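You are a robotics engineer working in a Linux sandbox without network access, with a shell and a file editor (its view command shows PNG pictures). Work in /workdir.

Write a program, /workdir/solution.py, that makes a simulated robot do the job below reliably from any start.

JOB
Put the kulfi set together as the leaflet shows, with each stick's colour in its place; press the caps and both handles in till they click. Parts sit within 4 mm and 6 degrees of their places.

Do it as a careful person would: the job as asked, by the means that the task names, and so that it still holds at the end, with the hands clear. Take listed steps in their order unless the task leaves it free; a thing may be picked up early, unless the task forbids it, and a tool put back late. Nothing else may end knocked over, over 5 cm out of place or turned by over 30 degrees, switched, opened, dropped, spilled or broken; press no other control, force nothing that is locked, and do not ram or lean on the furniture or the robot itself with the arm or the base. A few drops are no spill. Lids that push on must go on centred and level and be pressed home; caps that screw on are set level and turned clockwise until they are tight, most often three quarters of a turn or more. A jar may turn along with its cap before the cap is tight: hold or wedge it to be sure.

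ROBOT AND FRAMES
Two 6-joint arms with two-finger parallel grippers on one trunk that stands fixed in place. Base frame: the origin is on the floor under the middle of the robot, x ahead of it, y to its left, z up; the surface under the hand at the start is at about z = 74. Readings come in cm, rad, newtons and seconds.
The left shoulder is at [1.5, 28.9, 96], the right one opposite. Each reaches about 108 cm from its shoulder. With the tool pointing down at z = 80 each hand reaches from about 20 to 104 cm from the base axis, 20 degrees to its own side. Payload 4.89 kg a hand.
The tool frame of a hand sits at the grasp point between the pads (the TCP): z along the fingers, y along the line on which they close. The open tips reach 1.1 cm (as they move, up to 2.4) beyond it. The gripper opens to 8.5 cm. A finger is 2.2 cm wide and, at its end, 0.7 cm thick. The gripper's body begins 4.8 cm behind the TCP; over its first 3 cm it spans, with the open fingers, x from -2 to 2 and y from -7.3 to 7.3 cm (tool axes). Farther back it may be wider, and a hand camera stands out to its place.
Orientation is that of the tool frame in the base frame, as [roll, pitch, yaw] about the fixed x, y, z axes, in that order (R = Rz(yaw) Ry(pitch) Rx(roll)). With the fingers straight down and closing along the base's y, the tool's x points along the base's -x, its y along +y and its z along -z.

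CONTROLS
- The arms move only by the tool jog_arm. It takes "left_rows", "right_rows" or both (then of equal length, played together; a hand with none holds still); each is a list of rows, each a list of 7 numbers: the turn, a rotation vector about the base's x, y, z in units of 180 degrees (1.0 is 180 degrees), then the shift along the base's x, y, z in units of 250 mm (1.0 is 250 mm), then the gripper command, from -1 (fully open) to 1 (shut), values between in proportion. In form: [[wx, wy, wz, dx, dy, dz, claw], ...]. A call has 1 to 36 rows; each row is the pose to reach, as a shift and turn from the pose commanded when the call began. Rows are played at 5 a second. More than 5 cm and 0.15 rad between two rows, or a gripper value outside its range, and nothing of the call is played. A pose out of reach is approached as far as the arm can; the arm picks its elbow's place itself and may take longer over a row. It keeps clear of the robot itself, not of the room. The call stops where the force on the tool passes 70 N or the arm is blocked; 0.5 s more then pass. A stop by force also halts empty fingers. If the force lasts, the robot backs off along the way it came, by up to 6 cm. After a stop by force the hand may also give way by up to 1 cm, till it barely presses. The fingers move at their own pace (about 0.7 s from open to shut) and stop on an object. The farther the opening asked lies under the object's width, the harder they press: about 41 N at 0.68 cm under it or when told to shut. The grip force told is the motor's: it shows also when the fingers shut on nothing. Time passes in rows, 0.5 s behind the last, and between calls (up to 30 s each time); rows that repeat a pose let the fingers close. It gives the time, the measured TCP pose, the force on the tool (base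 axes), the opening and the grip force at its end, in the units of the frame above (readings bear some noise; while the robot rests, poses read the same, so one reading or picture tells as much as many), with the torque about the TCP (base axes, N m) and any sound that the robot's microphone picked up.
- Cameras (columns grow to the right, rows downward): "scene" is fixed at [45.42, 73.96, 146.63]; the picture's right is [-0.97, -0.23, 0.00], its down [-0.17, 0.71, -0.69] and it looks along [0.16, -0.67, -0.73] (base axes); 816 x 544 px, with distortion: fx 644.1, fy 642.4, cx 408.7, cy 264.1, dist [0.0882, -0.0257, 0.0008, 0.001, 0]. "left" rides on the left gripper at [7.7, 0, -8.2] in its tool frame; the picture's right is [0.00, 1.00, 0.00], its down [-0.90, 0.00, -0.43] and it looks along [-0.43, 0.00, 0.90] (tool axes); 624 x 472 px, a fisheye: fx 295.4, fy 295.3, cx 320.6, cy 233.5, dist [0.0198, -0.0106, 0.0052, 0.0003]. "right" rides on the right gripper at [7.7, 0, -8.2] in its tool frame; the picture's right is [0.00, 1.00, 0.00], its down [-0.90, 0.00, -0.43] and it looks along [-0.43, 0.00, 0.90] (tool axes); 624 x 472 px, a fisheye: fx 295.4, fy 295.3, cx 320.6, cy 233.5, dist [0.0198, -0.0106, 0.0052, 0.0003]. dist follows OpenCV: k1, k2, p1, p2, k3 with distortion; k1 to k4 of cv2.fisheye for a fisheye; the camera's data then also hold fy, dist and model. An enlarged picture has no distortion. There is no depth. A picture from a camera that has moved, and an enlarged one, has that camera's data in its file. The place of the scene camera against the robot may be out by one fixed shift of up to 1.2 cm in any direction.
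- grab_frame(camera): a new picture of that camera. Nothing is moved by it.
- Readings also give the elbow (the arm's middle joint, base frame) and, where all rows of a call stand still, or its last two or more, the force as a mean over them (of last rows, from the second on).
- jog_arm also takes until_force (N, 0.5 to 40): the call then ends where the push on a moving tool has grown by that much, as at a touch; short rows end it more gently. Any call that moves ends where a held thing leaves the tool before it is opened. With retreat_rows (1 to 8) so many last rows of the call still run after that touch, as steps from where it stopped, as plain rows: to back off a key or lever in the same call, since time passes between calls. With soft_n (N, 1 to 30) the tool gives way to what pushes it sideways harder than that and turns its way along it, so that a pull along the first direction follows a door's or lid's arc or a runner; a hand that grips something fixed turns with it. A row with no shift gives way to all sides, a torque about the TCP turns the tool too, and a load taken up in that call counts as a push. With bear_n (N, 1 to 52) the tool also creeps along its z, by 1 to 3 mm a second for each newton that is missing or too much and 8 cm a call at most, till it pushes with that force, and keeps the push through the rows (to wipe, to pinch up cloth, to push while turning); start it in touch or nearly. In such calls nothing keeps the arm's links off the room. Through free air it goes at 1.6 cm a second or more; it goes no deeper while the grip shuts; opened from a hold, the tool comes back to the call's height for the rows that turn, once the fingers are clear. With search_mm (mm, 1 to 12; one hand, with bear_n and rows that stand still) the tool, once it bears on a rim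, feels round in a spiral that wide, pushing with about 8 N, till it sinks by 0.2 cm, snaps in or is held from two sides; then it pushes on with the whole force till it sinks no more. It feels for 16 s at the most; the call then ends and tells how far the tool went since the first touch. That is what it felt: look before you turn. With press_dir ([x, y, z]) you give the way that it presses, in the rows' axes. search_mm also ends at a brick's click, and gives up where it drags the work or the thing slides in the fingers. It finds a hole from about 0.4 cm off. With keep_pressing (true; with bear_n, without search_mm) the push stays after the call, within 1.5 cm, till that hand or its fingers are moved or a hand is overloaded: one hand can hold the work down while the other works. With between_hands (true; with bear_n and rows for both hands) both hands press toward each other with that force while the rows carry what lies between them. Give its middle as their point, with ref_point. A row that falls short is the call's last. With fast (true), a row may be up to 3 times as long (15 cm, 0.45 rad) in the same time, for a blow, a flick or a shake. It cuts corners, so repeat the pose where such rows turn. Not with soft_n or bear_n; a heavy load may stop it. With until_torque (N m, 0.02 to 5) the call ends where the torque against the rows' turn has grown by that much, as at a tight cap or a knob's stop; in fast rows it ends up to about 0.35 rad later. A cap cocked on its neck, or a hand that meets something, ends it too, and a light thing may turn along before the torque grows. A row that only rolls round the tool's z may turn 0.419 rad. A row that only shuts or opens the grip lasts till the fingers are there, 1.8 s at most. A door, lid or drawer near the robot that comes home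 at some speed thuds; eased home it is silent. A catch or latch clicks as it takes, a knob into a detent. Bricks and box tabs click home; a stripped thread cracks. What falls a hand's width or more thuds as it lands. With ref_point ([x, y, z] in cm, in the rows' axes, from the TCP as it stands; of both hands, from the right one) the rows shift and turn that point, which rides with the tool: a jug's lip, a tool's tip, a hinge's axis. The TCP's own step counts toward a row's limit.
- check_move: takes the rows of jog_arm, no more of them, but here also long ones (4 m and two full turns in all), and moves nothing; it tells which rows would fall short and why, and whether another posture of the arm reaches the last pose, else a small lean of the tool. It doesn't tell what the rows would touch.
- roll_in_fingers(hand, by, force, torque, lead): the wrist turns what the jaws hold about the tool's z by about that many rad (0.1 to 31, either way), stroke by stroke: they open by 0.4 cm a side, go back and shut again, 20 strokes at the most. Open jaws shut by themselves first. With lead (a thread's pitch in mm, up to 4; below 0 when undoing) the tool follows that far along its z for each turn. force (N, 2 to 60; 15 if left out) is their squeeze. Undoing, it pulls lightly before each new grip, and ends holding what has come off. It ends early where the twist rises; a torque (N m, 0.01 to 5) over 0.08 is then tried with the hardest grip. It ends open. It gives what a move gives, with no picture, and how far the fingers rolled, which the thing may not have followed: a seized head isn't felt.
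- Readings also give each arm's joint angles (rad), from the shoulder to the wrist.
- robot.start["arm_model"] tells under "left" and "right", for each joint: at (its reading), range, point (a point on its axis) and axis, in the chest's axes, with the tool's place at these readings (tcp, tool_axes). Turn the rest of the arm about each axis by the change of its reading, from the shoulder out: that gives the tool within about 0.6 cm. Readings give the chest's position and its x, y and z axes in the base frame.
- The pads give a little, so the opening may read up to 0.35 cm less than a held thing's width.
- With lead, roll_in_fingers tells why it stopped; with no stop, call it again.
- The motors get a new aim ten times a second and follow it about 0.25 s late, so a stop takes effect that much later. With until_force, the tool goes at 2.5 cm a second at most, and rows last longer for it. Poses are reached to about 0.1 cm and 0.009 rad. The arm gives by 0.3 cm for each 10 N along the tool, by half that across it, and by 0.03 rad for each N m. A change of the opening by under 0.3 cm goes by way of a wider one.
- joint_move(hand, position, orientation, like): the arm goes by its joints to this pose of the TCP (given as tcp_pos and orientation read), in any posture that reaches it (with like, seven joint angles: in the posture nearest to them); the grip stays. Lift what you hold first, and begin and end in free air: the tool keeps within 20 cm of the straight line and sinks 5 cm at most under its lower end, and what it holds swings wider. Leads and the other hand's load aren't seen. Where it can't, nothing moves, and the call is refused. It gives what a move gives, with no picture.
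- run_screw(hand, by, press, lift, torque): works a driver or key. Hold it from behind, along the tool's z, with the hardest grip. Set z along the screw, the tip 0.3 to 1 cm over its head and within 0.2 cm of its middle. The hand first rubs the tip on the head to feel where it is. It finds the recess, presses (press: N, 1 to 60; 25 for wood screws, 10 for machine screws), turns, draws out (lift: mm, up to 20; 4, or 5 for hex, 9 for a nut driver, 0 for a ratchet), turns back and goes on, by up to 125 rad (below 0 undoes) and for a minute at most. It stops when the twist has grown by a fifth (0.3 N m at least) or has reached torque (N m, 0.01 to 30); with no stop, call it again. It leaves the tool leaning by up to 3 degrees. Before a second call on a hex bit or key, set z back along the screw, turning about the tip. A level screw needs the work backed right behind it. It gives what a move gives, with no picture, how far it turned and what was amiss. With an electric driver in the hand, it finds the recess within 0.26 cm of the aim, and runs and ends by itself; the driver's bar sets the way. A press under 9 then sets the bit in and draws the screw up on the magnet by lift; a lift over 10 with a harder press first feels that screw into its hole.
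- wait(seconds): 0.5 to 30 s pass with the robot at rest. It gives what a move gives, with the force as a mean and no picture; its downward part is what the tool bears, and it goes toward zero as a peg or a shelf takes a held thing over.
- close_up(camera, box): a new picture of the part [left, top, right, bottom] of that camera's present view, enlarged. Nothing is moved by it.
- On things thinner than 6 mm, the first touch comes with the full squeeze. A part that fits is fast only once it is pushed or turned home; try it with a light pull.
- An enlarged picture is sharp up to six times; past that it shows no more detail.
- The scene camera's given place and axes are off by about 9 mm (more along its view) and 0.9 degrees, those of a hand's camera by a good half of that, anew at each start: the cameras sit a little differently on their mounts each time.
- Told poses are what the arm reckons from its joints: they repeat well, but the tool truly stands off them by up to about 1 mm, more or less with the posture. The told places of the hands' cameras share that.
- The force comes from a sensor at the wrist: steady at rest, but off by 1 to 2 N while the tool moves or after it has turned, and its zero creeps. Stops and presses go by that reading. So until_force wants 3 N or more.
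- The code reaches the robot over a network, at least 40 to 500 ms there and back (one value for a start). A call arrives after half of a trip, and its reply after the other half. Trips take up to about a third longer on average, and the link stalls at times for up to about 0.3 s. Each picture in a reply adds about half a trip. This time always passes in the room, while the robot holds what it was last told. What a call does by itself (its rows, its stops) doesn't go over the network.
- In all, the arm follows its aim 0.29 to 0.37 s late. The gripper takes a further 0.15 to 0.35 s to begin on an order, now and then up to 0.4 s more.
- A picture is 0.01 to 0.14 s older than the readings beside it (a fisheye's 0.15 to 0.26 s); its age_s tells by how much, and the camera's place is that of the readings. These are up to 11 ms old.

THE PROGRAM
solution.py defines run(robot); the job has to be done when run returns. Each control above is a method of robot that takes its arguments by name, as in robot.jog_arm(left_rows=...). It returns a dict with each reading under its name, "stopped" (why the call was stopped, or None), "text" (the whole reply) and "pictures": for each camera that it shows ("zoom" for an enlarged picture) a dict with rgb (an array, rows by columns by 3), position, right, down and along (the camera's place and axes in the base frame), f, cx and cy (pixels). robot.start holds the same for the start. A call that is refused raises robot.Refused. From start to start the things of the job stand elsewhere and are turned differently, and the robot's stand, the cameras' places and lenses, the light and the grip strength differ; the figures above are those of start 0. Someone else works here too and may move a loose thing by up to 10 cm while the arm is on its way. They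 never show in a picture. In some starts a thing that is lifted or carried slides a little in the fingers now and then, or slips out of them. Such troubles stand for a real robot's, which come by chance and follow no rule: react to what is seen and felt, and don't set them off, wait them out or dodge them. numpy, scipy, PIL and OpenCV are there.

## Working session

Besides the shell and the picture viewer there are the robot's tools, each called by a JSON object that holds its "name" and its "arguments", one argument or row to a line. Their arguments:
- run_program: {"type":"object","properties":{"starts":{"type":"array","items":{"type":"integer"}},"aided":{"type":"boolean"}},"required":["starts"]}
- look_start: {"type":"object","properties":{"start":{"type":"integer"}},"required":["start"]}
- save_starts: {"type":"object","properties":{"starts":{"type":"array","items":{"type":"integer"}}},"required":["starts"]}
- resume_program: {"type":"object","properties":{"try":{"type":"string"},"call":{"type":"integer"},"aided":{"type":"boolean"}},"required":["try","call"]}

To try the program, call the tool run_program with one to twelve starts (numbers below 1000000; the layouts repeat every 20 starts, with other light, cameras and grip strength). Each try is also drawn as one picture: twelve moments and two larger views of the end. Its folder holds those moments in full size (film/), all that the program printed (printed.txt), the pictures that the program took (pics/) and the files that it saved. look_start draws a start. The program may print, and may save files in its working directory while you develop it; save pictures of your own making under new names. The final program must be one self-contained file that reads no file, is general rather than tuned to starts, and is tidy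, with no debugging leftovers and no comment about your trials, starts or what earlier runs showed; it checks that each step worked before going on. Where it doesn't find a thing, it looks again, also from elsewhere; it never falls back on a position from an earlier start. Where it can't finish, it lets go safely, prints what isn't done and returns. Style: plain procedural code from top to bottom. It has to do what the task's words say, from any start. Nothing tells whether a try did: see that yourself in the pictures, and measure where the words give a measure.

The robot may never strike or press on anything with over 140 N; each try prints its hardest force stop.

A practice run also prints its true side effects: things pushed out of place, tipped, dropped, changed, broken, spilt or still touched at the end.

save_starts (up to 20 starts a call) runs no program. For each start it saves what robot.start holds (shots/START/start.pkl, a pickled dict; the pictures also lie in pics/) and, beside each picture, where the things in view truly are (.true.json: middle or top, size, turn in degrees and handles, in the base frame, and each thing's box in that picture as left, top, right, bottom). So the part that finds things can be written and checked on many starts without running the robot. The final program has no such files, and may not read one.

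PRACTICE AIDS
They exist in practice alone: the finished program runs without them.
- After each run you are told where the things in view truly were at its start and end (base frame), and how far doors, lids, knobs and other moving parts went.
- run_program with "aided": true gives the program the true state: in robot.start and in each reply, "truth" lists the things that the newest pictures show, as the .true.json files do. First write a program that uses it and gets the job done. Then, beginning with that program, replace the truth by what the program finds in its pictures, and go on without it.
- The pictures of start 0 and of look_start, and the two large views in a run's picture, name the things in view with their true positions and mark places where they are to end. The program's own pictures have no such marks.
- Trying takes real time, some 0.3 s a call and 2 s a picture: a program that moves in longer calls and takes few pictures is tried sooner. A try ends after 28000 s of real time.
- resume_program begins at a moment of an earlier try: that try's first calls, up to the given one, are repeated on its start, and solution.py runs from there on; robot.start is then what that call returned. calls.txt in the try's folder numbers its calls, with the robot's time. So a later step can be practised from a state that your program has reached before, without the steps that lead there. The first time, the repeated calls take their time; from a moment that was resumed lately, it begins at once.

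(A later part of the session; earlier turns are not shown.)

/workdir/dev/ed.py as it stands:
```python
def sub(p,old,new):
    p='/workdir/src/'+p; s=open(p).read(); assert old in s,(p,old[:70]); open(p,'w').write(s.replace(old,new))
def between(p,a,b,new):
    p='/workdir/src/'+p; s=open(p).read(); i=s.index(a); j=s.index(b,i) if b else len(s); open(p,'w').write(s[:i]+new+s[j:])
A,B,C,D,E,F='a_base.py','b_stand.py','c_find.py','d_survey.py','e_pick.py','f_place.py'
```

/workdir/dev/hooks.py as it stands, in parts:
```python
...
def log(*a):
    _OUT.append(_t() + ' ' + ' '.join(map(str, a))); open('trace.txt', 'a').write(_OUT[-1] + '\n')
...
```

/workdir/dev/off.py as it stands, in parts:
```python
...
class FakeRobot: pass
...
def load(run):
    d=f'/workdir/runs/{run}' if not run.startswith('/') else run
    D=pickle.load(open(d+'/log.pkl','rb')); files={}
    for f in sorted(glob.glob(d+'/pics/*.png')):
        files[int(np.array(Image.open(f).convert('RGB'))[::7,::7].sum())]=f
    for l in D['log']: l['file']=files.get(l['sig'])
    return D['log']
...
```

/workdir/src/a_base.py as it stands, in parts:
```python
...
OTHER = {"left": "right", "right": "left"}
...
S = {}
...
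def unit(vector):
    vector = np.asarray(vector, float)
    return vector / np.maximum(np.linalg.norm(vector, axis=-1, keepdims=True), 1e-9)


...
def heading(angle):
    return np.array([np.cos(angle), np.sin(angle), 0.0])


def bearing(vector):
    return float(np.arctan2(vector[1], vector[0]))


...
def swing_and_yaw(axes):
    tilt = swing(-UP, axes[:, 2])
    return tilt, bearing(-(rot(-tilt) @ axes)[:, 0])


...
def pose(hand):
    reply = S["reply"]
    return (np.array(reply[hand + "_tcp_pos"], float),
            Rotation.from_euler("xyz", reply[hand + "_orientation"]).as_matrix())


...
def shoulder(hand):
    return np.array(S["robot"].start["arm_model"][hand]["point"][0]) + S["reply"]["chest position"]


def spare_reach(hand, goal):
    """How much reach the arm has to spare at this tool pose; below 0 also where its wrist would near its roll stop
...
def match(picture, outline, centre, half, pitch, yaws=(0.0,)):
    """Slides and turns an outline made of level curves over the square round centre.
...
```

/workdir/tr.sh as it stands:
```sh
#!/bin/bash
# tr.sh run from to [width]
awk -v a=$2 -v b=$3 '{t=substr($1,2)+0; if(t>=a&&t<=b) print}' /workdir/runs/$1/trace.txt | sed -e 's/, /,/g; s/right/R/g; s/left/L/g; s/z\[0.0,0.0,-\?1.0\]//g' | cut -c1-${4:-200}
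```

```bash
cd /workdir && ./tr.sh 010_start17 755 900 210 | grep -v "choose_yaw\|track_stand\|pick_up"; echo; ./tr.sh 010_start2 730 810 210 | grep -v "choose_yaw\|track_stand\|pick_up"
```

```text
[756 #432] put_in (R 5) -> True 
[756 #433] check_seated (R stick 5) -> (0.91 [0.077,0.017,0.083] [0.007,0.001,1.0]) 
[756 #433] fit_next (stick 5) -> True 
[759 #435] look_again (R {handle ([65.78,-41.51,74.3] ) 0.71}) -> {handle ([65.62,-40.83,74.3] ) 0.61} 
[765 #438] take (R handle ([65.62,-40.83,74.3] ) 1.37) -> True {handle ([1.79,-0.0,12.37] z[-0.149,-0.001,-0.989]) 1.36}
[772 #442] measure_hold (R <pic 121>) -> 0.53 {handle ([-0.71,-0.16,12.33] z[-0.046,0.016,-0.999]) 1.36}
[772 #442] find_seat (<pic 121> handle 0 [77.93,10.0,74.7]) -> ([77.81,9.82,74.7] 0.61) 
[774 #444] measure_hold (R <pic 122>) -> 0.72 {handle ([-1.4,-0.43,13.14] z[0.058,0.04,-0.997]) 1.36}
[774 #444] find_seat (<pic 122> handle 0 [77.81,9.82,74.7]) -> ([77.81,9.82,74.7] 0.29) 
[783 #448] JOG R [77.13,9.76,87.82] F [-0.1,-0.1,0.4] o 1.36 []
[785 #449] JOG R [77.21,9.77,87.83] F [0.1,0.1,0.5] o 1.36 []
[787 #450] insert (R [77.81,9.82,74.7] -0.06 False) -> (-0.09 False) 
[789 #451] REACH R -1.4 [[77.3,9.7,103.1]] ['put_in','g','fit_next']
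[790 #452] JOG R [77.06,9.56,98.37] F [0.2,0.0,-0.7] o 1.36 ['R hand out of reach,approached as far as the arm can: row 2 (row 2: joint 3 at its end (1 is at the shoulder); short by 1.0 cm and 0.0 rad)']
[790 #454] measure_hold (R <pic 124>) -> 0.85 {handle ([-0.53,-0.52,12.94] z[0.001,0.05,-0.999]) 1.36}
[790 #454] find_seat (<pic 124> handle 0 [77.89,9.92,74.7]) -> ([77.86,9.77,74.7] 0.43) 
[794 #456] measure_hold (R <pic 125>) -> 0.80 {handle ([-2.15,-0.35,12.35] z[0.117,0.035,-0.993]) 1.36}
[794 #456] find_seat (<pic 125> handle 0 [77.86,9.77,74.7]) -> ([77.9,9.8,74.7] 0.54) 
[801 #460] JOG R [77.22,9.71,87.88] F [0.0,0.2,0.4] o 1.36 []
[801 #460] insert (R [77.9,9.8,74.7] -0.06 False) -> (0.66 False) 
[803 #461] REACH R -2.6 [[77.2,9.7,102.4]] ['put_in','g','fit_next']
[804 #462] JOG R [77.1,9.64,94.08] F [0.5,0.5,-0.5] o 1.36 ['R hand out of reach,approached as far as the arm can: row 1 (row 1: joint 3 at its end (1 is at the shoulder); short by 1.3 cm and 0.0 rad)']
[805 #463] JOG R [76.97,9.53,93.95] F [0.7,-0.2,-0.2] o 1.36 ['R hand out of reach,approached as far as the arm can: row 2 (row 2: joint 3 at its end (1 is at the shoulder); short by 0.3 cm and 0.122 rad)']
[805 #465] measure_hold (R <pic 127>) -> 0.81 {handle ([-1.76,-0.47,12.48] z[0.113,0.045,-0.993]) 1.36}
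[805 #465] find_seat (<pic 127> handle 0 [78.0,9.98,74.7]) -> ([78.0,9.98,74.7] 0.21) 
[813 #468] measure_hold (R <pic 128>) -> 0.55 {handle ([-2.02,0.77,14.87] z[0.054,-0.059,-0.997]) 1.36}
[813 #468] find_seat (<pic 128> handle 0 [78.0,9.98,74.7]) -> ([78.09,9.98,74.7] 0.50) 
[824 #474] insert (R [78.09,9.98,74.7] 3.08 True) -> (-0.75 False) 
[826 #475] REACH R -3.4 [[77.1,10.1,104.9]] ['put_in','g','fit_next']
[828 #476] JOG R [79.16,9.72,101.29] F [0.5,0.1,-0.6] o 1.36 ['R hand out of reach,approached as far as the arm can: row 3 (row 3: joint 3 at its end (1 is at the shoulder); short by 3.6 cm and 0.0 rad)']
[828 #476] REACH R -3.8 [[76.8,10.2,104.9]] ['put_in','g','fit_next']
[830 #479] measure_hold (R <pic 130>) -> 0.38 {handle ([-2.02,0.77,14.87] z[0.054,-0.059,-0.997]) 1.36}
[830 #479] find_seat (<pic 130> handle 0 [77.92,10.05,74.7]) -> ([77.85,10.13,74.7] 0.54) 
[836 #481] measure_hold (R <pic 131>) -> 0.57 {handle ([-0.55,-0.55,12.32] z[0.054,0.054,-0.997]) 1.36}
[836 #481] find_seat (<pic 131> handle 0 [77.85,10.13,74.7]) -> ([77.85,10.1,74.7] 0.61) 
[848 #487] insert (R [77.85,10.1,74.7] -0.06 True) -> (-0.64 False) 
[850 #488] REACH R -1.3 [[77.9,10.0,102.3]] ['put_in','g','fit_next']
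[851 #489] JOG R [77.77,9.87,97.4] F [-0.2,0.2,-1.7] o 1.32 ['R hand out of reach,approached as far as the arm can: row 2 (row 2: joint 3 at its end (1 is at the shoulder); short by 1.3 cm and 0.0 rad)']
[851 #491] measure_hold (R <pic 133>) -> 0.58 {handle ([-3.14,0.09,14.51] z[0.177,0.001,-0.984]) 1.36}
[851 #491] find_seat (<pic 133> handle 0 [77.83,9.88,74.7]) -> ([77.77,9.84,74.7] 0.64) 
[851 #491] REACH R -1.4 [[77.2,9.8,93.7]] ['put_in','g','fit_next']
[853 #492] JOG R [77.58,9.81,96.88] F [-0.2,0.2,-1.2] o 1.32 ['R hand out of reach,approached as far as the arm can: row 1 (row 1: joint 3 at its end (1 is at the shoulder); short by 0.7 cm and 0.035 rad)']
[853 #493] measure_hold (R <pic 134>) -> 0.65 {handle ([-4.47,1.34,13.13] z[0.297,-0.107,-0.949]) 1.36}
[853 #493] find_seat (<pic 134> handle 0 [77.77,9.84,74.7]) -> ([77.77,9.73,74.7] 0.54) 
[853 #493] REACH R -6.4 [[77.4,9.9,92.2]] ['insert','g','put_in']
[854 #494] JOG R [77.47,9.71,96.69] F [-0.3,0.5,-0.8] o 1.32 ['R hand out of reach,approached as far as the arm can: row 1 (row 1: joint 3 at its end (1 is at the shoulder); short by 1.0 cm and 0.07 rad)']
[854 #494] REACH R -5.2 [[77.4,9.9,91.4]] ['lower','insert','g']
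[856 #495] JOG R [77.26,9.56,96.11] F [0.2,0.1,-0.8] o 1.32 ['R hand out of reach,approached as far as the arm can: row 5 (row 5: joint 3 at its end (1 is at the shoulder); short by 0.3 cm and 0.017 rad)']
[856 #495] REACH R -6.0 [[77.4,9.9,90.8]] ['lower','insert','g']
[858 #496] REACH R -5.5 [[77.4,9.9,89.4]] ['lower','insert','g']
[859 #497] JOG R [76.92,9.32,95.09] F [0.2,-0.2,-0.8] o 1.32 ['R hand out of reach,approached as far as the arm can: row 2 (row 2: joint 3 at its end (1 is at the shoulder); short by 0.5 cm and 0.017 rad)']
[859 #497] REACH R -3.7 [[77.3,9.8,89.8]] ['lower','insert','g']
[861 #498] JOG R [76.77,9.3,94.32] F [0.0,0.1,-0.2] o 1.32 ['R hand out of reach,approached as far as the arm can: row 6 (row 6: joint 3 at its end (1 is at the shoulder); short by 0.3 cm and 0.017 rad)']
[861 #498] REACH R -5.2 [[77.4,9.9,88.1]] ['lower','insert','g']
[863 #499] JOG R [76.6,9.18,93.61] F [-0.4,0.2,-0.9] o 1.32 ['R hand out of reach,approached as far as the arm can: row 6 (row 6: joint 3 at its end (1 is at the shoulder); short by 0.3 cm and 0.017 rad)']
[863 #499] insert (R [77.77,9.73,74.7] -0.06 True) -> (5.34 False) 
[864 #500] REACH R -3.2 [[76.5,9.2,104.2]] ['put_in','g','fit_next']
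[865 #501] JOG R [76.45,9.07,94.57] F [-0.2,-0.1,-1.0] o 1.32 ['R hand out of reach,approached as far as the arm can: row 1 (row 1: joint 3 at its end (1 is at the shoulder); short by 2.0 cm and 0.0 rad)']
[867 #504] measure_hold (R <pic 136>) -> 0.62 {handle ([-5.05,1.92,13.46] z[0.294,-0.157,-0.943]) 1.36}
[867 #504] find_seat (<pic 136> handle 0 [77.91,9.88,74.7]) -> ([77.86,9.92,74.7] 0.41) 
[874 #505] JOG R [78.61,9.53,93.32] F [4.5,-4.5,1.3] o 1.36 ['heard: pop']
[874 #506] measure_hold (R <pic 137>) -> 0.52 {handle ([-6.12,1.56,15.47] z[0.346,-0.125,-0.93]) 1.36}
[874 #506] find_seat (<pic 137> handle 0 [77.86,9.92,74.7]) -> ([78.08,9.84,74.7] 0.40) 
[884 #512] insert (R [78.08,9.84,74.7] 3.09 True) -> (-0.65 False) 
[887 #513] put_in (R 0) -> False 
[887 #513] fit_next (handle 0) -> False 

[730 #402] put_in (R 2) -> True 
[730 #403] check_seated (R stick 2) -> (0.99 [-0.035,0.085,-0.033] [0.002,-0.0,1.0]) 
[730 #403] fit_next (stick 2) -> True 
[734 #405] look_again (R {handle ([51.4,-37.48,74.36] ) 0.56}) -> {handle ([51.31,-36.62,74.36] ) 0.62} 
[742 #408] take (R handle ([51.31,-36.62,74.36] ) 1.37) -> True {handle ([0.04,-0.0,12.52] z[-0.002,0.001,-1.0]) 1.36}
[748 #412] measure_hold (R <pic 112>) -> 0.71 {handle ([-2.42,-0.68,13.91] z[0.102,0.06,-0.993]) 1.36}
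[748 #412] find_seat (<pic 112> handle 0 [75.89,5.58,74.76]) -> ([75.83,5.71,74.76] 0.50) 
[750 #414] measure_hold (R <pic 113>) -> 0.73 {handle ([-1.36,-0.59,12.73] z[0.097,0.055,-0.994]) 1.36}
[750 #414] find_seat (<pic 113> handle 0 [75.83,5.71,74.76]) -> ([75.84,5.76,74.76] 0.67) 
[759 #418] JOG R [75.94,5.61,87.64] F [-0.5,-0.5,0.5] o 1.36 []
[761 #419] JOG R [75.9,5.6,87.63] F [-1.2,-0.3,0.7] o 1.36 []
[763 #420] JOG R [76.0,5.63,87.63] F [0.0,-1.1,1.0] o 1.36 []
[763 #420] insert (R [75.84,5.76,74.76] 1.49 False) -> (0.05 False) 
[767 #422] JOG R [75.76,5.53,101.59] F [0.0,-0.5,-0.7] o 1.36 ['R hand out of reach,approached as far as the arm can: row 3 (row 3: joint 3 at its end (1 is at the shoulder); short by 1.3 cm and 0.0 rad)']
[769 #425] measure_hold (R <pic 115>) -> 0.67 {handle ([-0.8,-0.67,13.36] z[0.026,0.065,-0.998]) 1.36}
[769 #425] find_seat (<pic 115> handle 0 [75.86,5.57,74.76]) -> ([75.73,5.63,74.76] 0.46) 
[775 #426] JOG R [75.59,6.04,92.34] F [3.2,4.5,1.7] o 1.36 ['heard: pop']
[775 #427] measure_hold (R <pic 116>) -> 0.38 {handle ([-0.8,-0.67,13.36] z[0.026,0.065,-0.998]) 1.36}
[775 #427] find_seat (<pic 116> handle 0 [75.73,5.63,74.76]) -> ([75.77,5.66,74.76] 0.61) 
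[780 #429] JOG R [75.6,6.03,90.62] F [-0.2,-0.6,-1.5] o 1.36 []
[780 #429] insert (R [75.77,5.66,74.76] -1.66 False) -> (2.47 False) 
[789 #434] measure_hold (R <pic 118>) -> 0.59 {handle ([-0.74,-0.15,13.38] z[0.021,0.022,-1.0]) 1.36}
[789 #434] find_seat (<pic 118> handle 0 [75.93,5.59,74.76]) -> ([75.75,5.66,74.76] 0.59) 
[792 #436] measure_hold (R <pic 119>) -> 0.51 {handle ([0.28,-0.98,12.81] z[-0.038,0.095,-0.995]) 1.36}
[792 #436] find_seat (<pic 119> handle 0 [75.75,5.66,74.76]) -> ([75.79,5.61,74.76] 0.65) 
[803 #442] insert (R [75.79,5.61,74.76] 1.49 True) -> (-0.74 False) 
[808 #446] measure_hold (R <pic 121>) -> 0.56 {handle ([0.32,-0.64,12.83] z[-0.041,0.066,-0.997]) 1.36}
[808 #446] find_seat (<pic 121> handle 0 [75.91,5.56,74.76]) -> ([75.77,5.66,74.76] 0.50) 
[810 #448] measure_hold (R <pic 122>) -> 0.57 {handle ([0.39,-0.32,12.86] z[-0.045,0.04,-0.998]) 1.36}
[810 #448] find_seat (<pic 122> handle 0 [75.77,5.66,74.76]) -> ([75.75,5.64,74.76] 0.58) 
```

```bash
cd /workdir && for s in 0 1 2 4 7 17; do echo "== $s"; python3 - $s <<'E'
import re,sys
last={}
for l in open(f'/workdir/runs/010_start{sys.argv[1]}/trace.txt'):
    m=re.match(r'\[(\d+) #(\d+)\] (take|measure_hold) \((\w+).*-> (\S+) \{(\w+) \(\[(.*?)\] z\[(.*?)\]\) (\S+)\}',l)
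    if m:
        t,c,f,h,r,k,p,z,o=m.groups(); p=list(map(float,p.split(','))); z=list(map(float,z.split(',')))
        if f=='measure_hold' and k!='handle':
            q,y=last[h]
            if max(abs(a-b) for a,b in zip(p,q))>0.4 or float(r)<0.7: print(t,h,k,r,q,'->',p,y,'->',z,o)
        last[h]=p,z
    elif 'False' in l and re.search(r'\] (take|pick_up|hand_over|put_in)',l) and 'handle' not in l or 'None' in l and 'look_again' in l or 'thud' in l: print(l[:150].strip())
E
done
```

```text
== 0
[979 #460] put_in (right 0) -> False
== 1
657 right stick 0.58 [1.6, -0.0, 9.99] -> [0.97, -0.13, 11.65] [-0.173, 0.018, -0.985] -> [-0.217, 0.026, -0.976] 1.27
660 right stick 0.69 [0.97, -0.13, 11.65] -> [0.86, -0.13, 11.99] [-0.217, 0.026, -0.976] -> [-0.245, 0.023, -0.969] 1.27
676 right stick 0.85 [0.97, -0.15, 11.82] -> [1.55, -0.16, 10.03] [-0.235, 0.018, -0.972] -> [-0.176, 0.013, -0.984] 1.27
743 right stick 0.67 [0.06, -0.0, 10.14] -> [0.06, -0.19, 10.14] [-0.002, 0.003, -1.0] -> [0.002, 0.017, -1.0] 1.32
780 right stick 0.50 [0.21, -0.0, 10.09] -> [0.3, -0.18, 10.11] [-0.025, 0.013, -1.0] -> [-0.026, 0.026, -0.999] 1.32
784 right stick 0.69 [0.3, -0.18, 10.11] -> [0.28, -0.15, 10.1] [-0.026, 0.026, -0.999] -> [-0.025, 0.018, -1.0] 1.32
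== 2
91 right mould 0.69 [-0.05, 0.0, 8.71] -> [-0.46, -0.04, 8.8] [-0.0, -0.001, -1.0] -> [0.044, 0.016, -0.999] 3.96
242 right mould 0.69 [0.03, -0.0, 8.72] -> [-0.38, -0.07, 8.79] [-0.003, -0.0, -1.0] -> [0.042, 0.021, -0.999] 3.92
292 right mould 0.67 [-0.04, -0.0, 8.75] -> [0.01, 0.19, 8.72] [0.005, -0.002, -1.0] -> [0.014, -0.014, -1.0] 4.00
401 right cap 0.59 [-0.04, 0.0, 2.45] -> [-0.12, 0.13, 2.48] [0.005, 0.0, -1.0] -> [-0.003, 0.006, -1.0] 4.84
593 right stick 0.48 [0.29, 0.0, 10.12] -> [0.33, 0.18, 10.13] [-0.028, -0.017, -0.999] -> [-0.032, -0.031, -0.999] 1.32
596 right stick 0.55 [0.33, 0.18, 10.13] -> [-0.43, 0.23, 12.08] [-0.032, -0.031, -0.999] -> [-0.088, -0.032, -0.996] 1.32
606 right stick 0.56 [-0.43, 0.23, 12.08] -> [-0.48, 0.2, 12.1] [-0.088, -0.032, -0.996] -> [-0.083, -0.026, -0.996] 1.32
609 right stick 0.75 [-0.48, 0.2, 12.1] -> [0.37, 0.17, 10.09] [-0.083, -0.026, -0.996] -> [-0.027, -0.019, -0.999] 1.32
702 right stick 0.48 [0.22, 0.0, 10.11] -> [0.34, 0.17, 10.12] [-0.024, -0.022, -0.999] -> [-0.035, -0.035, -0.999] 1.28
704 right stick 0.52 [0.34, 0.17, 10.12] -> [-0.06, 0.21, 11.09] [-0.035, -0.035, -0.999] -> [-0.061, -0.036, -0.998] 1.28
714 right stick 0.58 [-0.06, 0.21, 11.09] -> [0.2, 0.22, 10.36] [-0.061, -0.036, -0.998] -> [-0.038, -0.034, -0.999] 1.28
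716 right stick 0.57 [0.2, 0.22, 10.36] -> [0.21, 0.2, 10.36] [-0.038, -0.034, -0.999] -> [-0.038, -0.03, -0.999] 1.28
[862 #479] put_in (right 0) -> False
== 4
[120 #67] take (left mould ([48.18, 20.11, 83.6] z[0.0, 0.0, -1.0]) 2.95) -> False None
[130 #75] take (left mould ([48.18, 20.11, 83.6] z[0.0, 0.0, -1.0]) 2.95) -> False None
[139 #83] take (left mould ([48.18, 20.11, 83.6] z[0.0, 0.0, -1.0]) 2.95) -> False None
[149 #91] take (left mould ([48.18, 20.11, 83.6] z[0.0, 0.0, -1.0]) 2.95) -> False None
[152 #93] pick_up (left {mould ([48.55, 19.82, 83.6] z[0.0, 0.0, -1.0]) 0.92} {0.00 0.00 0.00}) -> False
[210 #121] look_again (left {mould ([46.86, 38.01, 83.6] z[0.0, 0.0, -1.0]) 0.94}) -> None
[210 #121] pick_up (left {mould ([46.86, 38.01, 83.6] z[0.0, 0.0, -1.0]) 0.94} {0.00 0.00 0.00}) -> False
[397 #215] look_again (left {mould ([47.61, 28.96, 83.6] z[0.0, 0.0, -1.0]) 0.83}) -> None
[397 #215] pick_up (left {mould ([47.61, 28.96, 83.6] z[0.0, 0.0, -1.0]) 0.83} {0.00 0.00 0.00}) -> False
[974 #529] put_in (right 0) -> False
== 7
[935 #459] put_in (right 0) -> False
== 17
219 left mould 0.91 [0.032, -0.0, -1.239] -> [-0.068, -0.197, 1.218] [0.002, -0.002, 1.0] -> [0.003, 0.027, 1.0] 2.93
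316 left mould 0.91 [-0.034, 0.0, -1.209] -> [-0.028, -0.163, 0.952] [0.002, -0.004, 1.0] -> [-0.0, 0.026, 1.0] 2.95
[500 #276] pick_up (right {cap ([78.54, -23.42, 74.3] z[0.0, 0.0, 1.0]) 0.81} {0.62 1.00 1.37 1.74 2.09}) -> False
[887 #513] put_in (right 0) -> False
```

```bash
cd /workdir && ./tr.sh 010_start17 455 530 200 | grep -v "choose_yaw"; echo; ./tr.sh 010_start4 108 160 200 | grep -v "choose_yaw"; grep -n "" runs/010_start4/calls.txt | sed -n '63,70p' | cut -c1-250
```

```text
[455 #249] JOG R [80.57,-7.84,85.72] F [0.2,0.2,1.2] o 4.72 ['heard: snap']
[455 #249] insert (R [80.74,-7.56,83.1] 0.69 False) -> (0.05 True) 
[458 #251] put_in (R 2) -> True 
[458 #252] check_seated (R cap 2) -> (0.80 [0.094,0.095,-0.045] [0.002,-0.001,1.0]) 
[458 #252] fit_next (cap 2) -> True 
[461 #254] look_again (R {cap ([78.54,-23.42,74.3] ) 0.81}) -> {cap ([78.7,-23.39,74.3] ) 0.75} 
[467 #256] JOG R [78.71,-23.36,77.37] F [0.4,-0.7,1.3] o 6.57 []
[471 #260] look_again (R {cap ([78.7,-23.39,74.3] ) 0.75}) -> {cap ([78.66,-23.35,74.3] ) 0.76} 
[477 #262] JOG R [78.69,-23.38,77.36] F [0.4,-0.9,1.7] o 6.57 []
[481 #266] look_again (R {cap ([78.66,-23.35,74.3] ) 0.76}) -> {cap ([78.67,-23.34,74.3] ) 0.76} 
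[487 #268] JOG R [78.64,-23.31,77.32] F [0.1,0.1,0.3] o 6.57 []
[491 #272] look_again (R {cap ([78.67,-23.34,74.3] ) 0.76}) -> {cap ([78.67,-23.35,74.3] ) 0.75} 
[496 #274] JOG R [78.71,-23.3,77.32] F [-0.2,-0.7,2.7] o 6.57 []
[500 #276] pick_up (R {cap ([78.54,-23.42,74.3] ) 0.81} {0.62 1.00 1.37 1.74 2.09}) -> False 
[502 #278] look_again (R {cap ([105.22,-32.19,73.9] ) 0.75}) -> {cap ([105.43,-32.09,73.9] ) 0.81} 
[510 #281] take (R cap ([105.43,-32.09,73.9] ) 4.80) -> True {cap ([0.09,-0.0,2.81] z[-0.297,-0.002,-0.955]) 4.80}
[510 #282] JOG R [104.71,-32.29,77.32] F [0.3,0.0,-0.6] o 4.8 ['R hand out of reach,approached as far as the arm can: row 1 (row 1: joint 3 at its end (1 is at the shoulder); short by 0.8 cm and 0.0 r
[510 #282] pick_up (R {cap ([105.22,-32.19,73.9] ) 0.75} {0.62 1.00 1.37 1.74 2.09}) -> True 
[512 #283] JOG R [104.48,-32.32,83.1] F [-0.1,-0.1,-0.6] o 4.8 ['R hand out of reach,approached as far as the arm can: row 2 (row 2: joint 3 at its end (1 is at the shoulder); short by 1.2 cm and 0.0 
[513 #285] JOG R [104.26,-32.33,86.37] F [0.2,-0.2,-0.3] o 4.8 ['R hand out of reach,approached as far as the arm can: row 1 (row 1: joint 3 at its end (1 is at the shoulder); short by 1.2 cm and 0.0 
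[514 #287] JOG R [104.08,-32.41,88.77] F [0.0,0.0,-0.7] o 4.8 ['R hand out of reach,approached as far as the arm can: row 2 (row 2: joint 3 at its end (1 is at the shoulder); short by 2.5 cm and 0.0 r
[514 #288] track_stand (R <pic 72>) -> False [77.28,-0.99,-1.63]
[516 #289] JOG R [103.9,-32.3,90.07] F [0.2,0.0,-0.4] o 4.8 ['R hand out of reach,approached as far as the arm can: row 1 (row 1: joint 3 at its end (1 is at the shoulder); short by 1.1 cm and 0.0 rad
[520 #292] track_stand (R <pic 75>) -> False [77.11,-1.04,-1.63]
[523 #294] track_stand (R <pic 77>) -> True [77.29,-1.0,-1.62]
[523 #295] measure_hold (R <pic 78>) -> 0.89 {cap ([0.2,0.03,2.67] z[-0.307,-0.004,-0.952]) 4.80}
[523 #295] find_seat (<pic 78> cap 4 [73.49,-0.81,83.1]) -> ([73.49,-0.74,83.1] 1.00) 
[529 #297] JOG R [73.02,-1.19,85.9] F [-0.1,-0.4,0.8] o 4.72 ['heard: snap']
[529 #297] insert (R [73.49,-0.74,83.1] 0.68 True) -> (0.20 True) 

[108 #58] JOG R [52.81,5.63,83.4] F [-0.1,0.5,0.4] o 3.92 []
[108 #58] insert (R [52.81,5.66,74.8] 0.80 False) -> (0.03 False) 
[111 #60] put_in (R 3) -> True 
[111 #61] check_seated (R mould 3) -> (0.82 [0.105,0.084,-0.014] [0.008,0.003,1.0]) 
[111 #61] fit_next (mould 3) -> True 
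[111 #61] REACH L -1.0 [[42.9,15.8,102.6]] ['pick_up','g','fetch']
[114 #62] JOG L [42.58,15.56,102.8] F [4.5,-2.9,4.9] o 5.04 ["L hand out of reach,approached as far as the arm can: row 1 (row 1: the arm would meet the robot's body; short by 0.5 cm and 0.105 rad)"]
[114 #63] look_again (L {mould ([48.55,19.82,83.6] ) 0.92}) -> {mould ([48.18,20.11,83.6] ) 0.60} 
[114 #63] REACH L -1.0 [[42.9,15.8,102.1]] ['pick_up','g','fetch']
[116 #64] JOG L [42.58,15.55,102.8] F [4.4,-2.8,4.8] o 5.04 ["L hand out of reach,approached as far as the arm can: row 1 (row 1: the arm would meet the robot's body; short by 0.8 cm and 0.105 rad)"]
[116 #64] REACH L -1.0 [[42.7,15.7,102.3]] ['pick_up','g','fetch']
[117 #65] JOG L [42.58,15.55,102.8] F [0.0,-0.2,-0.1] o 5.04 ["L hand out of reach,approached as far as the arm can: row 1 (row 1: the arm would meet the robot's body; short by 0.5 cm and 0.035 rad)"]
[118 #66] JOG L [42.58,15.55,102.8] F [0.0,-0.1,0.0] o 5.04 ["L hand out of reach,approached as far as the arm can: row 1 (row 1: the arm would meet the robot's body; short by 0.5 cm and 0.035 rad)"]
[120 #67] take (L mould ([48.18,20.11,83.6] ) 2.95) -> False None
[122 #68] REACH L -1.0 [[42.9,15.8,102.1]] ['pick_up','g','fetch']
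[123 #69] JOG L [42.58,15.55,102.8] F [0.1,0.4,0.1] o 5.04 ["L hand out of reach,approached as far as the arm can: row 1 (row 1: the arm would meet the robot's body; short by 0.8 cm and 0.105 rad)"]
[123 #69] REACH L -1.0 [[42.9,15.8,102.6]] ['pick_up','g','fetch']
[124 #70] JOG L [42.58,15.56,102.8] F [0.4,0.3,-0.4] o 5.04 ["L hand out of reach,approached as far as the arm can: row 1 (row 1: the arm would meet the robot's body; short by 0.5 cm and 0.105 rad)"]
[124 #71] look_again (L {mould ([48.18,20.11,83.6] ) 0.60}) -> {mould ([48.18,20.11,83.6] ) 0.60} 
[124 #71] REACH L -1.0 [[42.9,15.8,102.1]] ['pick_up','g','fetch']
[126 #72] JOG L [42.58,15.56,102.8] F [0.2,-0.2,0.5] o 5.04 ["L hand out of reach,approached as far as the arm can: row 1 (row 1: the arm would meet the robot's body; short by 0.8 cm and 0.105 rad)"]
[126 #72] REACH L -1.0 [[42.7,15.7,102.3]] ['pick_up','g','fetch']
[126 #73] JOG L [42.58,15.56,102.8] F [0.4,-0.4,-0.1] o 5.04 ["L hand out of reach,approached as far as the arm can: row 1 (row 1: the arm would meet the robot's body; short by 0.5 cm and 0.035 rad)"]
[128 #74] JOG L [42.58,15.55,102.8] F [0.3,0.1,-0.3] o 5.04 ["L hand out of reach,approached as far as the arm can: row 1 (row 1: the arm would meet the robot's body; short by 0.5 cm and 0.035 rad)"]
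[130 #75] take (L mould ([48.18,20.11,83.6] ) 2.95) -> False None
[131 #76] REACH L -1.0 [[42.9,15.8,102.1]] ['pick_up','g','fetch']
[132 #77] JOG L [42.58,15.56,102.8] F [-0.1,0.5,-0.3] o 5.04 ["L hand out of reach,approached as far as the arm can: row 1 (row 1: the arm would meet the robot's body; short by 0.8 cm and 0.105 rad)"]
[132 #77] REACH L -1.0 [[42.9,15.8,102.6]] ['pick_up','g','fetch']
[134 #78] JOG L [42.58,15.55,102.8] F [-0.5,0.2,-0.2] o 5.04 ["L hand out of reach,approached as far as the arm can: row 1 (row 1: the arm would meet the robot's body; short by 0.5 cm and 0.105 rad)"]
[134 #79] look_again (L {mould ([48.18,20.11,83.6] ) 0.60}) -> {mould ([48.18,20.11,83.6] ) 0.60} 
[134 #79] REACH L -1.0 [[42.9,15.8,102.1]] ['pick_up','g','fetch']
[135 #80] JOG L [42.58,15.55,102.8] F [-0.3,0.2,-0.3] o 5.04 ["L hand out of reach,approached as far as the arm can: row 1 (row 1: the arm would meet the robot's body; short by 0.8 cm and 0.105 rad)"]
[135 #80] REACH L -1.0 [[42.7,15.7,102.3]] ['pick_up','g','fetch']
[136 #81] JOG L [42.58,15.55,102.8] F [-0.1,0.0,-0.5] o 5.04 ["L hand out of reach,approached as far as the arm can: row 1 (row 1: the arm would meet the robot's body; short by 0.5 cm and 0.035 rad)"]
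[137 #82] JOG L [42.58,15.56,102.8] F [0.3,0.2,0.3] o 5.04 ["L hand out of reach,approached as far as the arm can: row 1 (row 1: the arm would meet the robot's body; short by 0.5 cm and 0.035 rad)"]
[139 #83] take (L mould ([48.18,20.11,83.6] ) 2.95) -> False None
[141 #84] REACH L -1.0 [[42.9,15.8,102.1]] ['pick_up','g','fetch']
[142 #85] JOG L [42.58,15.55,102.8] F [0.1,0.3,0.0] o 5.04 ["L hand out of reach,approached as far as the arm can: row 1 (row 1: the arm would meet the robot's body; short by 0.8 cm and 0.105 rad)"]
[142 #85] REACH L -1.0 [[42.9,15.8,102.6]] ['pick_up','g','fetch']
[143 #86] JOG L [42.58,15.56,102.8] F [0.2,-0.1,0.1] o 5.04 ["L hand out of reach,approached as far as the arm can: row 1 (row 1: the arm would meet the robot's body; short by 0.5 cm and 0.105 rad)"]
[143 #87] look_again (L {mould ([48.18,20.11,83.6] ) 0.60}) -> {mould ([48.18,20.11,83.6] ) 0.60} 
[143 #87] REACH L -1.0 [[42.9,15.8,102.1]] ['pick_up','g','fetch']
[145 #88] JOG L [42.58,15.56,102.8] F [0.0,0.3,0.3] o 5.04 ["L hand out of reach,approached as far as the arm can: row 1 (row 1: the arm would meet the robot's body; short by 0.8 cm and 0.105 rad)"]
[145 #88] REACH L -1.0 [[42.7,15.7,102.3]] ['pick_up','g','fetch']
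[146 #89] JOG L [42.58,15.55,102.8] F [-0.3,-0.3,-0.1] o 5.04 ["L hand out of reach,approached as far as the arm can: row 1 (row 1: the arm would meet the robot's body; short by 0.5 cm and 0.035 rad)"
[147 #90] JOG L [42.58,15.55,102.8] F [0.0,-0.2,0.0] o 5.04 ["L hand out of reach,approached as far as the arm can: row 1 (row 1: the arm would meet the robot's body; short by 0.5 cm and 0.035 rad)"]
[149 #91] take (L mould ([48.18,20.11,83.6] ) 2.95) -> False None
[151 #92] REACH L -1.0 [[42.9,15.8,102.1]] ['pick_up','g','fetch']
[152 #93] JOG L [42.58,15.56,102.8] F [-0.4,-0.6,0.3] o 5.04 ["L hand out of reach,approached as far as the arm can: row 1 (row 1: the arm would meet the robot's body; short by 0.8 cm and 0.105 rad)"]
[152 #93] pick_up (L {mould ([48.55,19.82,83.6] ) 0.92} {0.00 0.00 0.00}) -> False 
[152 #93] REACH L -1.0 [[43.6,16.5,102.5]] ['pick_up','g','fetch']
[157 #95] look_again (L {mould ([57.76,29.78,83.6] ) 0.95}) -> {mould ([57.91,29.64,83.6] ) 0.68} 
63:63 114.6 s close_up
64:64 115.9 s jog_arm
65:65 117.0 s jog_arm
66:66 118.0 s jog_arm
67:67 119.9 s jog_arm
68:68 121.6 s jog_arm
69:69 122.7 s jog_arm
70:70 123.9 s jog_arm
```

```bash
cd /workdir; cat > dev/t12.py <<'E'
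exec(open('/workdir/dev/off.py').read())
def ld(run):
    D=pickle.load(open(f'/workdir/runs/{run}/log.pkl','rb')); return D
for run,ts in (('010_start17',(500,516)),('010_start17',(789,806)),('010_start2',(765,770)),('010_start1',(965,968)),('010_start4',(112,116))):
    D=ld(run)
    for l in D['log']:
        if ts[0]<=l['time']<=ts[1]:
            r=FakeRobot(); r.start={'arm_model':D['arm']}; S.clear(); S.update(l['S']); S['robot']=r; S['reply']=l['reply']
            h=l['pic']['hand']; print(run,round(l['time']),h,pose(h)[0],np.round(np.hstack(swing_and_yaw(pose(h)[1])),2),round(spare_reach(h,pose(h)),2),l['reply'][h+'_joint angles'],l['reply']['chest position'],l['reply']['chest axes'][0])
print(D['arm']['right'])
E
python3 dev/t12.py
```

```text
010_start17 502 right [100.45 -34.04  91.19] [ 0.1  -0.28  0.    0.36] 6.11 [-0.091, 1.114, 0.0, 0.538, 1.925, 1.443, -0.433] [-0.03, 0.01, 95.99] [1.0, 0.0, 0.0001]
010_start17 512 right [104.48 -32.32  83.1 ] [ 0.1  -0.29  0.    0.36] 3.66 [-0.068, 1.47, 0.0, 0.021, 1.772, 1.449, -0.41] [-0.03, 0.01, 95.99] [1.0, 0.0, 0.0001]
010_start17 513 right [104.26 -32.33  86.37] [ 0.1  -0.29  0.    0.35] 3.51 [-0.068, 1.431, 0.0, 0.021, 1.738, 1.449, -0.403] [-0.04, 0.01, 95.99] [1.0, 0.0, 0.0001]
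010_start17 514 right [104.08 -32.41  88.77] [ 0.1  -0.3   0.    0.35] 3.4 [-0.07, 1.403, 0.0, 0.021, 1.716, 1.449, -0.403] [-0.03, 0.01, 95.99] [1.0, 0.0, 0.0]
010_start17 516 right [103.9  -32.3   90.07] [ 0.1  -0.3   0.    0.35] 3.38 [-0.068, 1.388, 0.0, 0.021, 1.702, 1.449, -0.401] [-0.04, 0.01, 95.99] [1.0, 0.0, 0.0001]
010_start17 790 right [77.06  9.56 98.37] [ 0.04  0.05 -0.   -0.06] 1.12 [0.457, 1.206, 0.0, 0.063, 1.246, 1.511, 0.518] [-0.04, 0.01, 95.99] [1.0, 0.0, 0.0001]
010_start17 790 right [77.06  9.56 98.37] [ 0.04  0.05 -0.   -0.06] 1.12 [0.457, 1.206, 0.0, 0.063, 1.246, 1.511, 0.518] [-0.04, 0.01, 95.99] [1.0, 0.0, 0.0001]
010_start17 794 right [77.32  9.74 91.79] [ 0.05  0.   -0.   -0.06] 4.57 [0.463, 1.065, 0.0, 0.529, 1.616, 1.525, 0.522] [-0.03, 0.01, 95.99] [1.0, 0.0, 0.0]
010_start17 805 right [76.97  9.53 93.95] [ 0.02  0.1  -0.    0.07] 1.01 [0.457, 1.274, 0.0, 0.026, 1.22, 1.51, 0.384] [-0.03, 0.01, 95.99] [1.0, 0.0, 0.0]
010_start17 805 right [76.97  9.53 93.95] [ 0.02  0.1  -0.    0.07] 1.01 [0.457, 1.274, 0.0, 0.026, 1.22, 1.51, 0.384] [-0.03, 0.01, 95.99] [1.0, 0.0, 0.0]
010_start2 769 right [75.77  5.59 92.37] [-0.01  0.09  0.    1.11] 4.35 [0.433, 1.021, 0.0, 0.571, 1.504, 1.546, -0.682] [0.02, 0.0, 96.0] [1.0, 0.0, 0.0]
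010_start2 769 right [75.77  5.59 92.37] [-0.01  0.09  0.    1.11] 4.35 [0.433, 1.021, 0.0, 0.571, 1.504, 1.546, -0.682] [0.02, 0.0, 96.0] [1.0, 0.0, 0.0]
010_start1 967 right [ 77.51  13.62 102.34] [ 0.02 -0.15  0.    0.19] 1.82 [0.527, 1.189, 0.0, 0.047, 1.379, 1.627, 0.335] [-0.03, 0.0, 96.01] [1.0, 0.0001, 0.0]
010_start1 967 right [ 77.51  13.62 102.34] [ 0.02 -0.15  0.    0.19] 1.82 [0.527, 1.189, 0.0, 0.047, 1.379, 1.627, 0.335] [-0.03, 0.0, 96.01] [1.0, 0.0001, 0.0]
010_start4 114 left [ 42.58  15.56 102.8 ] [-1.11 -0.76  0.    0.51] -1.0 [-0.291, 0.108, 0.0, 2.786, 3.819, 0.384, 0.871] [0.03, -0.0, 96.0] [1.0, 0.0, 0.0]
{'at': [-0.29915, -0.24871, 0.0, 2.03662, 1.78844, 1.57254, -0.29967], 'range': [[-2.96706, 2.96706], [-1.65806, 1.95477], [0.0, 0.0], [0.03491, 2.86234], [-1.15192, 4.76475], [-2.96706, 2.96706], [-3.05433, 3.05433]], 'point': [[6.0, -42.0, 0.0], [10.07, -28.81, 0.0], [10.07, -28.81, 0.0], [-3.79, -38.25, 41.19], [32.79, -49.53, 32.75], [36.53, -37.39, 32.75], [46.09, -40.36, 22.75]], 'axis': [[0.0, 0.0, 1.0], [0.2947, 0.9556, 0.0], [0.0, 0.0, 0.0], [0.2947, 0.9556, 0.0], [-0.2947, -0.9556, 0.0], [-0.9556, 0.2947, -0.0006], [0.0, -0.0018, -1.0]], 'slides': [False, False, False, False, False, False, False], 'tcp': [46.09, -40.38, 8.55], 'tool_axes': [[-1.0, -0.0006, 0.0], [-0.0006, 1.0, -0.0018], [0.0, -0.0018, -1.0]]}
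```

```bash
cd /workdir && cat > /tmp/e.py <<'E'
exec(open('/workdir/dev/ed.py').read())
between(A,'def spare_reach','def in_reach','''def spare_reach(hand, goal):
    """How much reach the arm has to spare at this tool pose; below 0 also where it would fold too far, its wrist
    would near its roll stop or its dead point, or the forearm would stand out over the table's right edge."""
    model = S["robot"].start["arm_model"][hand]
    point, axis = np.array(model["point"]), np.array(model["axis"])
    links = np.diff(point[[1, 3, 4]], axis=0)
    length = np.linalg.norm(links - np.outer(links @ axis[1], axis[1]), axis=1).sum()
    offset, wrist = (point[5] - point[0]) @ axis[1], abs((point[6] - point[5]) @ axis[5])
    centre = goal[0] - goal[1][:, 2] * abs((model["tcp"] - point[5]) @ axis[6]) - shoulder(hand)
    distance = max(np.hypot(centre[0], centre[1]), 20)
    pan = bearing(centre) - np.arcsin(offset / distance)
    normal = heading(pan + np.pi / 2)
    joint = centre - offset * normal - wrist * unit(np.cross(goal[1][:, 2], normal))
    if distance < 27 or abs(swing_and_yaw(goal[1])[1] - pan) > 2.85 or abs(goal[1][:, 2] @ normal) > 0.9:
        return -1.0
    return min(length - 0.8 - np.linalg.norm(joint), joint[1] + shoulder(hand)[1] - S["edge"] - 8.5)


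''')
E
python3 /tmp/e.py; cat > dev/t12.py <<'E'
exec(open('/workdir/dev/off.py').read())
def ld(run):
    D=pickle.load(open(f'/workdir/runs/{run}/log.pkl','rb')); return D
for run in ('010_start17','010_start2','010_start1','010_start4','010_start7'):
    D=ld(run); E=[]
    for l in D['log']:
        r=FakeRobot(); r.start={'arm_model':D['arm']}; S.clear(); S.update(l['S']); S['robot']=r; S['reply']=l['reply']; S['edge']=-500
        for h in OTHER:
            m=D['arm'][h]; P=np.array(m['point']); a=np.array(m['axis'][1]); ln=np.diff(P[[1,3,4]],axis=0); u,f=np.linalg.norm(ln-np.outer(ln@a,a),axis=1)
            q=l['reply'][h+'_joint angles'][3]; sp=spare_reach(h,pose(h))
            if sp!=-1: E.append(sp-(u+f-0.8-np.sqrt(u*u+f*f+2*u*f*np.cos(q))))
    print(run,np.min(E),np.max(E),np.mean(E),u,f,[D['arm'][h]['point'][0] for h in OTHER],D['S']['edge'])
E
python3 dev/t12.py; grep -n "blocked\|force on" runs/008_start0/trace.txt runs/009_start0/trace.txt | head -5 | cut -c1-300
```

```text
010_start17 -0.09344241542592613 0.013765769166184327 -0.03179758781118182 42.4976815525799 39.19736441310143 [[6.0, 42.0, 0.0], [6.0, -42.0, 0.0]] -64.40667525600216
010_start2 -0.05394132618580727 0.06510694255861438 0.004980728928899886 42.49659886544769 39.19457103925801 [[6.0, 42.0, 0.0], [6.0, -42.0, 0.0]] -59.35196618435214
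010_start1 -0.08576431645838767 0.022756688974368444 -0.025120018798676518 42.498909139343574 39.201503791165536 [[6.0, 42.0, 0.0], [6.0, -42.0, 0.0]] -59.63844984488656
010_start4 -0.040648824254510885 0.09464776486714754 0.021412530252876375 42.498011414007074 39.19908671234897 [[6.0, 42.0, 0.0], [6.0, -42.0, 0.0]] -64.23380818612327
010_start7 -0.04108859904673068 0.07710810441190574 0.01914784078151207 42.499903423487105 39.20235063959821 [[6.0, 42.0, 0.0], [6.0, -42.0, 0.0]] -69.42357349430137
runs/009_start0/trace.txt:145:[550 #247] JOG right [47.87, -46.58, 91.2] F [-2.3, -1.6, 0.9] o 6.52 ['the right forearm leant on something, up to 57 N', 'stops so far: 1', 'stopped in row 14 (right hand): the arm was blocked (forearm on something outside); the commanded pose is now the measured one'
runs/009_start0/trace.txt:147:[553 #249] JOG right [48.09, -47.9, 91.17] F [-2.5, -1.1, 0.6] o 6.52 ['the right forearm leant on something, up to 32 N', 'stops so far: 2', 'stopped in row 3 (right hand): the arm was blocked (forearm on something outside); the commanded pose is now the measured one']
runs/009_start0/trace.txt:148:[557 #250] JOG right [48.17, -46.89, 85.79] F [-0.5, -0.9, 0.1] o 6.52 ['the right forearm leant on something, up to 53 N', 'hardest press of base, trunk or arm so far: 48 N', 'stops so far: 3', 'stopped in row 13 (right hand): the arm was blocked (forearm on something 
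runs/009_start0/trace.txt:150:[560 #252] JOG right [48.19, -47.93, 89.04] F [-0.3, -0.3, -0.5] o 6.52 ['the right forearm leant on something, up to 19 N', 'hardest press of base, trunk or arm so far: 48 N', 'stops so far: 4', 'stopped in row 4 (right hand): the arm was blocked; the commanded pose is
runs/009_start0/trace.txt:151:[563 #253] JOG right [47.94, -46.95, 90.93] F [0.0, -0.9, -0.3] o 6.52 ['the right forearm leant on something, up to 80 N', 'hardest press of base, trunk or arm so far: 79 N', 'stops so far: 5', 'stopped in row 3 (right hand): the arm was blocked (forearm on something o
```

```bash
cd /workdir && cat > dev/t13.py <<'E'
exec(open('/workdir/dev/off.py').read())
def ld(run):
    D=pickle.load(open(f'/workdir/runs/{run}/log.pkl','rb')); return D
arm=ld('010_start0')['arm']; edge=ld('010_start0')['S']['edge']; print(edge)
D=ld('009_start0')
for l in D['log']:
    if 545<l['time']<575:
        r=FakeRobot(); r.start={'arm_model':arm}; S.clear(); S.update(l['S']); S['robot']=r; S['reply']=l['reply']; S['edge']=edge
        h='right'; print(round(l['time']),pose(h)[0],np.round(np.hstack(swing_and_yaw(pose(h)[1])),2),round(spare_reach(h,pose(h))+8.5,2),l['reply']['right_joint angles'],l['reply']['right_elbow'])
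for run in ('010_start0','010_start4','010_start7','010_start2','010_start1','010_start17'):
    D=ld(run); E=[]
    for l in D['log']:
        r=FakeRobot(); r.start={'arm_model':D['arm']}; S.clear(); S.update(l['S']); S['robot']=r; S['reply']=l['reply']; S['edge']=D['S']['edge']
        if pose('right')[0][1]<-36: E.append((round(spare_reach('right',pose('right'))+8.5,1),pose('right')[0].round(0).tolist()))
    print(run,S['edge'],sorted(E)[:2])
E
python3 dev/t13.py; ./tr.sh 009_start0 540 566 260 | grep -v choose
```

```text
-59.560051136787045
550 [ 47.87 -46.58  91.2 ] [ 0.01  0.   -0.   -0.15] 4.88 [-0.436, -0.04, 0.0, 2.239, 2.194, 1.566, -0.29] [4.7, -40.6, 138.49]
563 [ 47.94 -46.95  90.93] [ 0.    0.   -0.   -0.14] 4.71 [-0.44, -0.033, 0.0, 2.241, 2.204, 1.571, -0.297] [5.0, -40.77, 138.48]
010_start0 -59.560051136787045 [(np.float64(8.1), [43.0, -47.0, 91.0]), (np.float64(9.5), [62.0, -39.0, 91.0])]
010_start4 -64.23380818612327 [(np.float64(8.2), [47.0, -53.0, 91.0]), (np.float64(12.5), [47.0, -43.0, 95.0])]
010_start7 -69.42357349430137 [(np.float64(6.4), [49.0, -59.0, 101.0]), (np.float64(6.4), [49.0, -59.0, 101.0])]
010_start2 -59.35196618435214 [(np.float64(10.6), [51.0, -38.0, 95.0]), (np.float64(10.9), [41.0, -38.0, 104.0])]
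010_start1 -59.63844984488656 [(np.float64(7.6), [57.0, -42.0, 101.0]), (np.float64(7.6), [57.0, -42.0, 101.0])]
010_start17 -64.40667525600216 [(np.float64(10.1), [68.0, -44.0, 104.0]), (np.float64(11.3), [84.0, -42.0, 91.0])]
[541 #243] JOG R [54.89,9.14,85.67] F [0.0,-0.2,1.0] o 4.72 ['heard: snap']
[541 #243] insert (R [54.93,9.21,83.14] 0.81 False) -> (-0.02 True) 
[545 #245] put_in (R 3) -> True 
[545 #246] check_seated (R cap 3) -> (0.81 [0.019,0.08,-0.141] [0.001,-0.0,1.0]) 
[545 #246] fit_next (cap 3) -> True 
[550 #247] JOG R [47.87,-46.58,91.2] F [-2.3,-1.6,0.9] o 6.52 ['the R forearm leant on something,up to 57 N','stops so far: 1','stopped in row 14 (R hand): the arm was blocked (forearm on something outside); the commanded pose is now the measured one']
[550 #248] look_again (R {cap ([48.02,-48.8,73.94] ) 0.83}) -> {cap ([48.19,-48.75,73.94] ) 0.84} 
[553 #249] JOG R [48.09,-47.9,91.17] F [-2.5,-1.1,0.6] o 6.52 ['the R forearm leant on something,up to 32 N','stops so far: 2','stopped in row 3 (R hand): the arm was blocked (forearm on something outside); the commanded pose is now the measured one']
[557 #250] JOG R [48.17,-46.89,85.79] F [-0.5,-0.9,0.1] o 6.52 ['the R forearm leant on something,up to 53 N','hardest press of base,trunk or arm so far: 48 N','stops so far: 3','stopped in row 13 (R hand): the arm was blocked (forearm on something outside); t
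[558 #251] JOG R [48.17,-46.91,85.79] F [-0.5,-1.0,0.0] o 6.52 ['hardest press of base,trunk or arm so far: 48 N','stops so far: 3']
[560 #252] JOG R [48.19,-47.93,89.04] F [-0.3,-0.3,-0.5] o 6.52 ['the R forearm leant on something,up to 19 N','hardest press of base,trunk or arm so far: 48 N','stops so far: 4','stopped in row 4 (R hand): the arm was blocked; the commanded pose is now the me
[563 #253] JOG R [47.94,-46.95,90.93] F [0.0,-0.9,-0.3] o 6.52 ['the R forearm leant on something,up to 80 N','hardest press of base,trunk or arm so far: 79 N','stops so far: 5','stopped in row 3 (R hand): the arm was blocked (forearm on something outside); th
[563 #254] look_again (R {cap ([48.19,-48.75,73.94] ) 0.84}) -> {cap ([48.23,-48.75,73.94] ) 0.79} 
[566 #255] JOG R [48.02,-46.65,91.06] F [-0.3,-0.9,-0.1] o 6.52 ['the R forearm leant on something,up to 32 N','hardest press of base,trunk or arm so far: 79 N','stops so far: 6','stopped in row 3 (R hand): the arm was blocked (forearm on something outside); t
```

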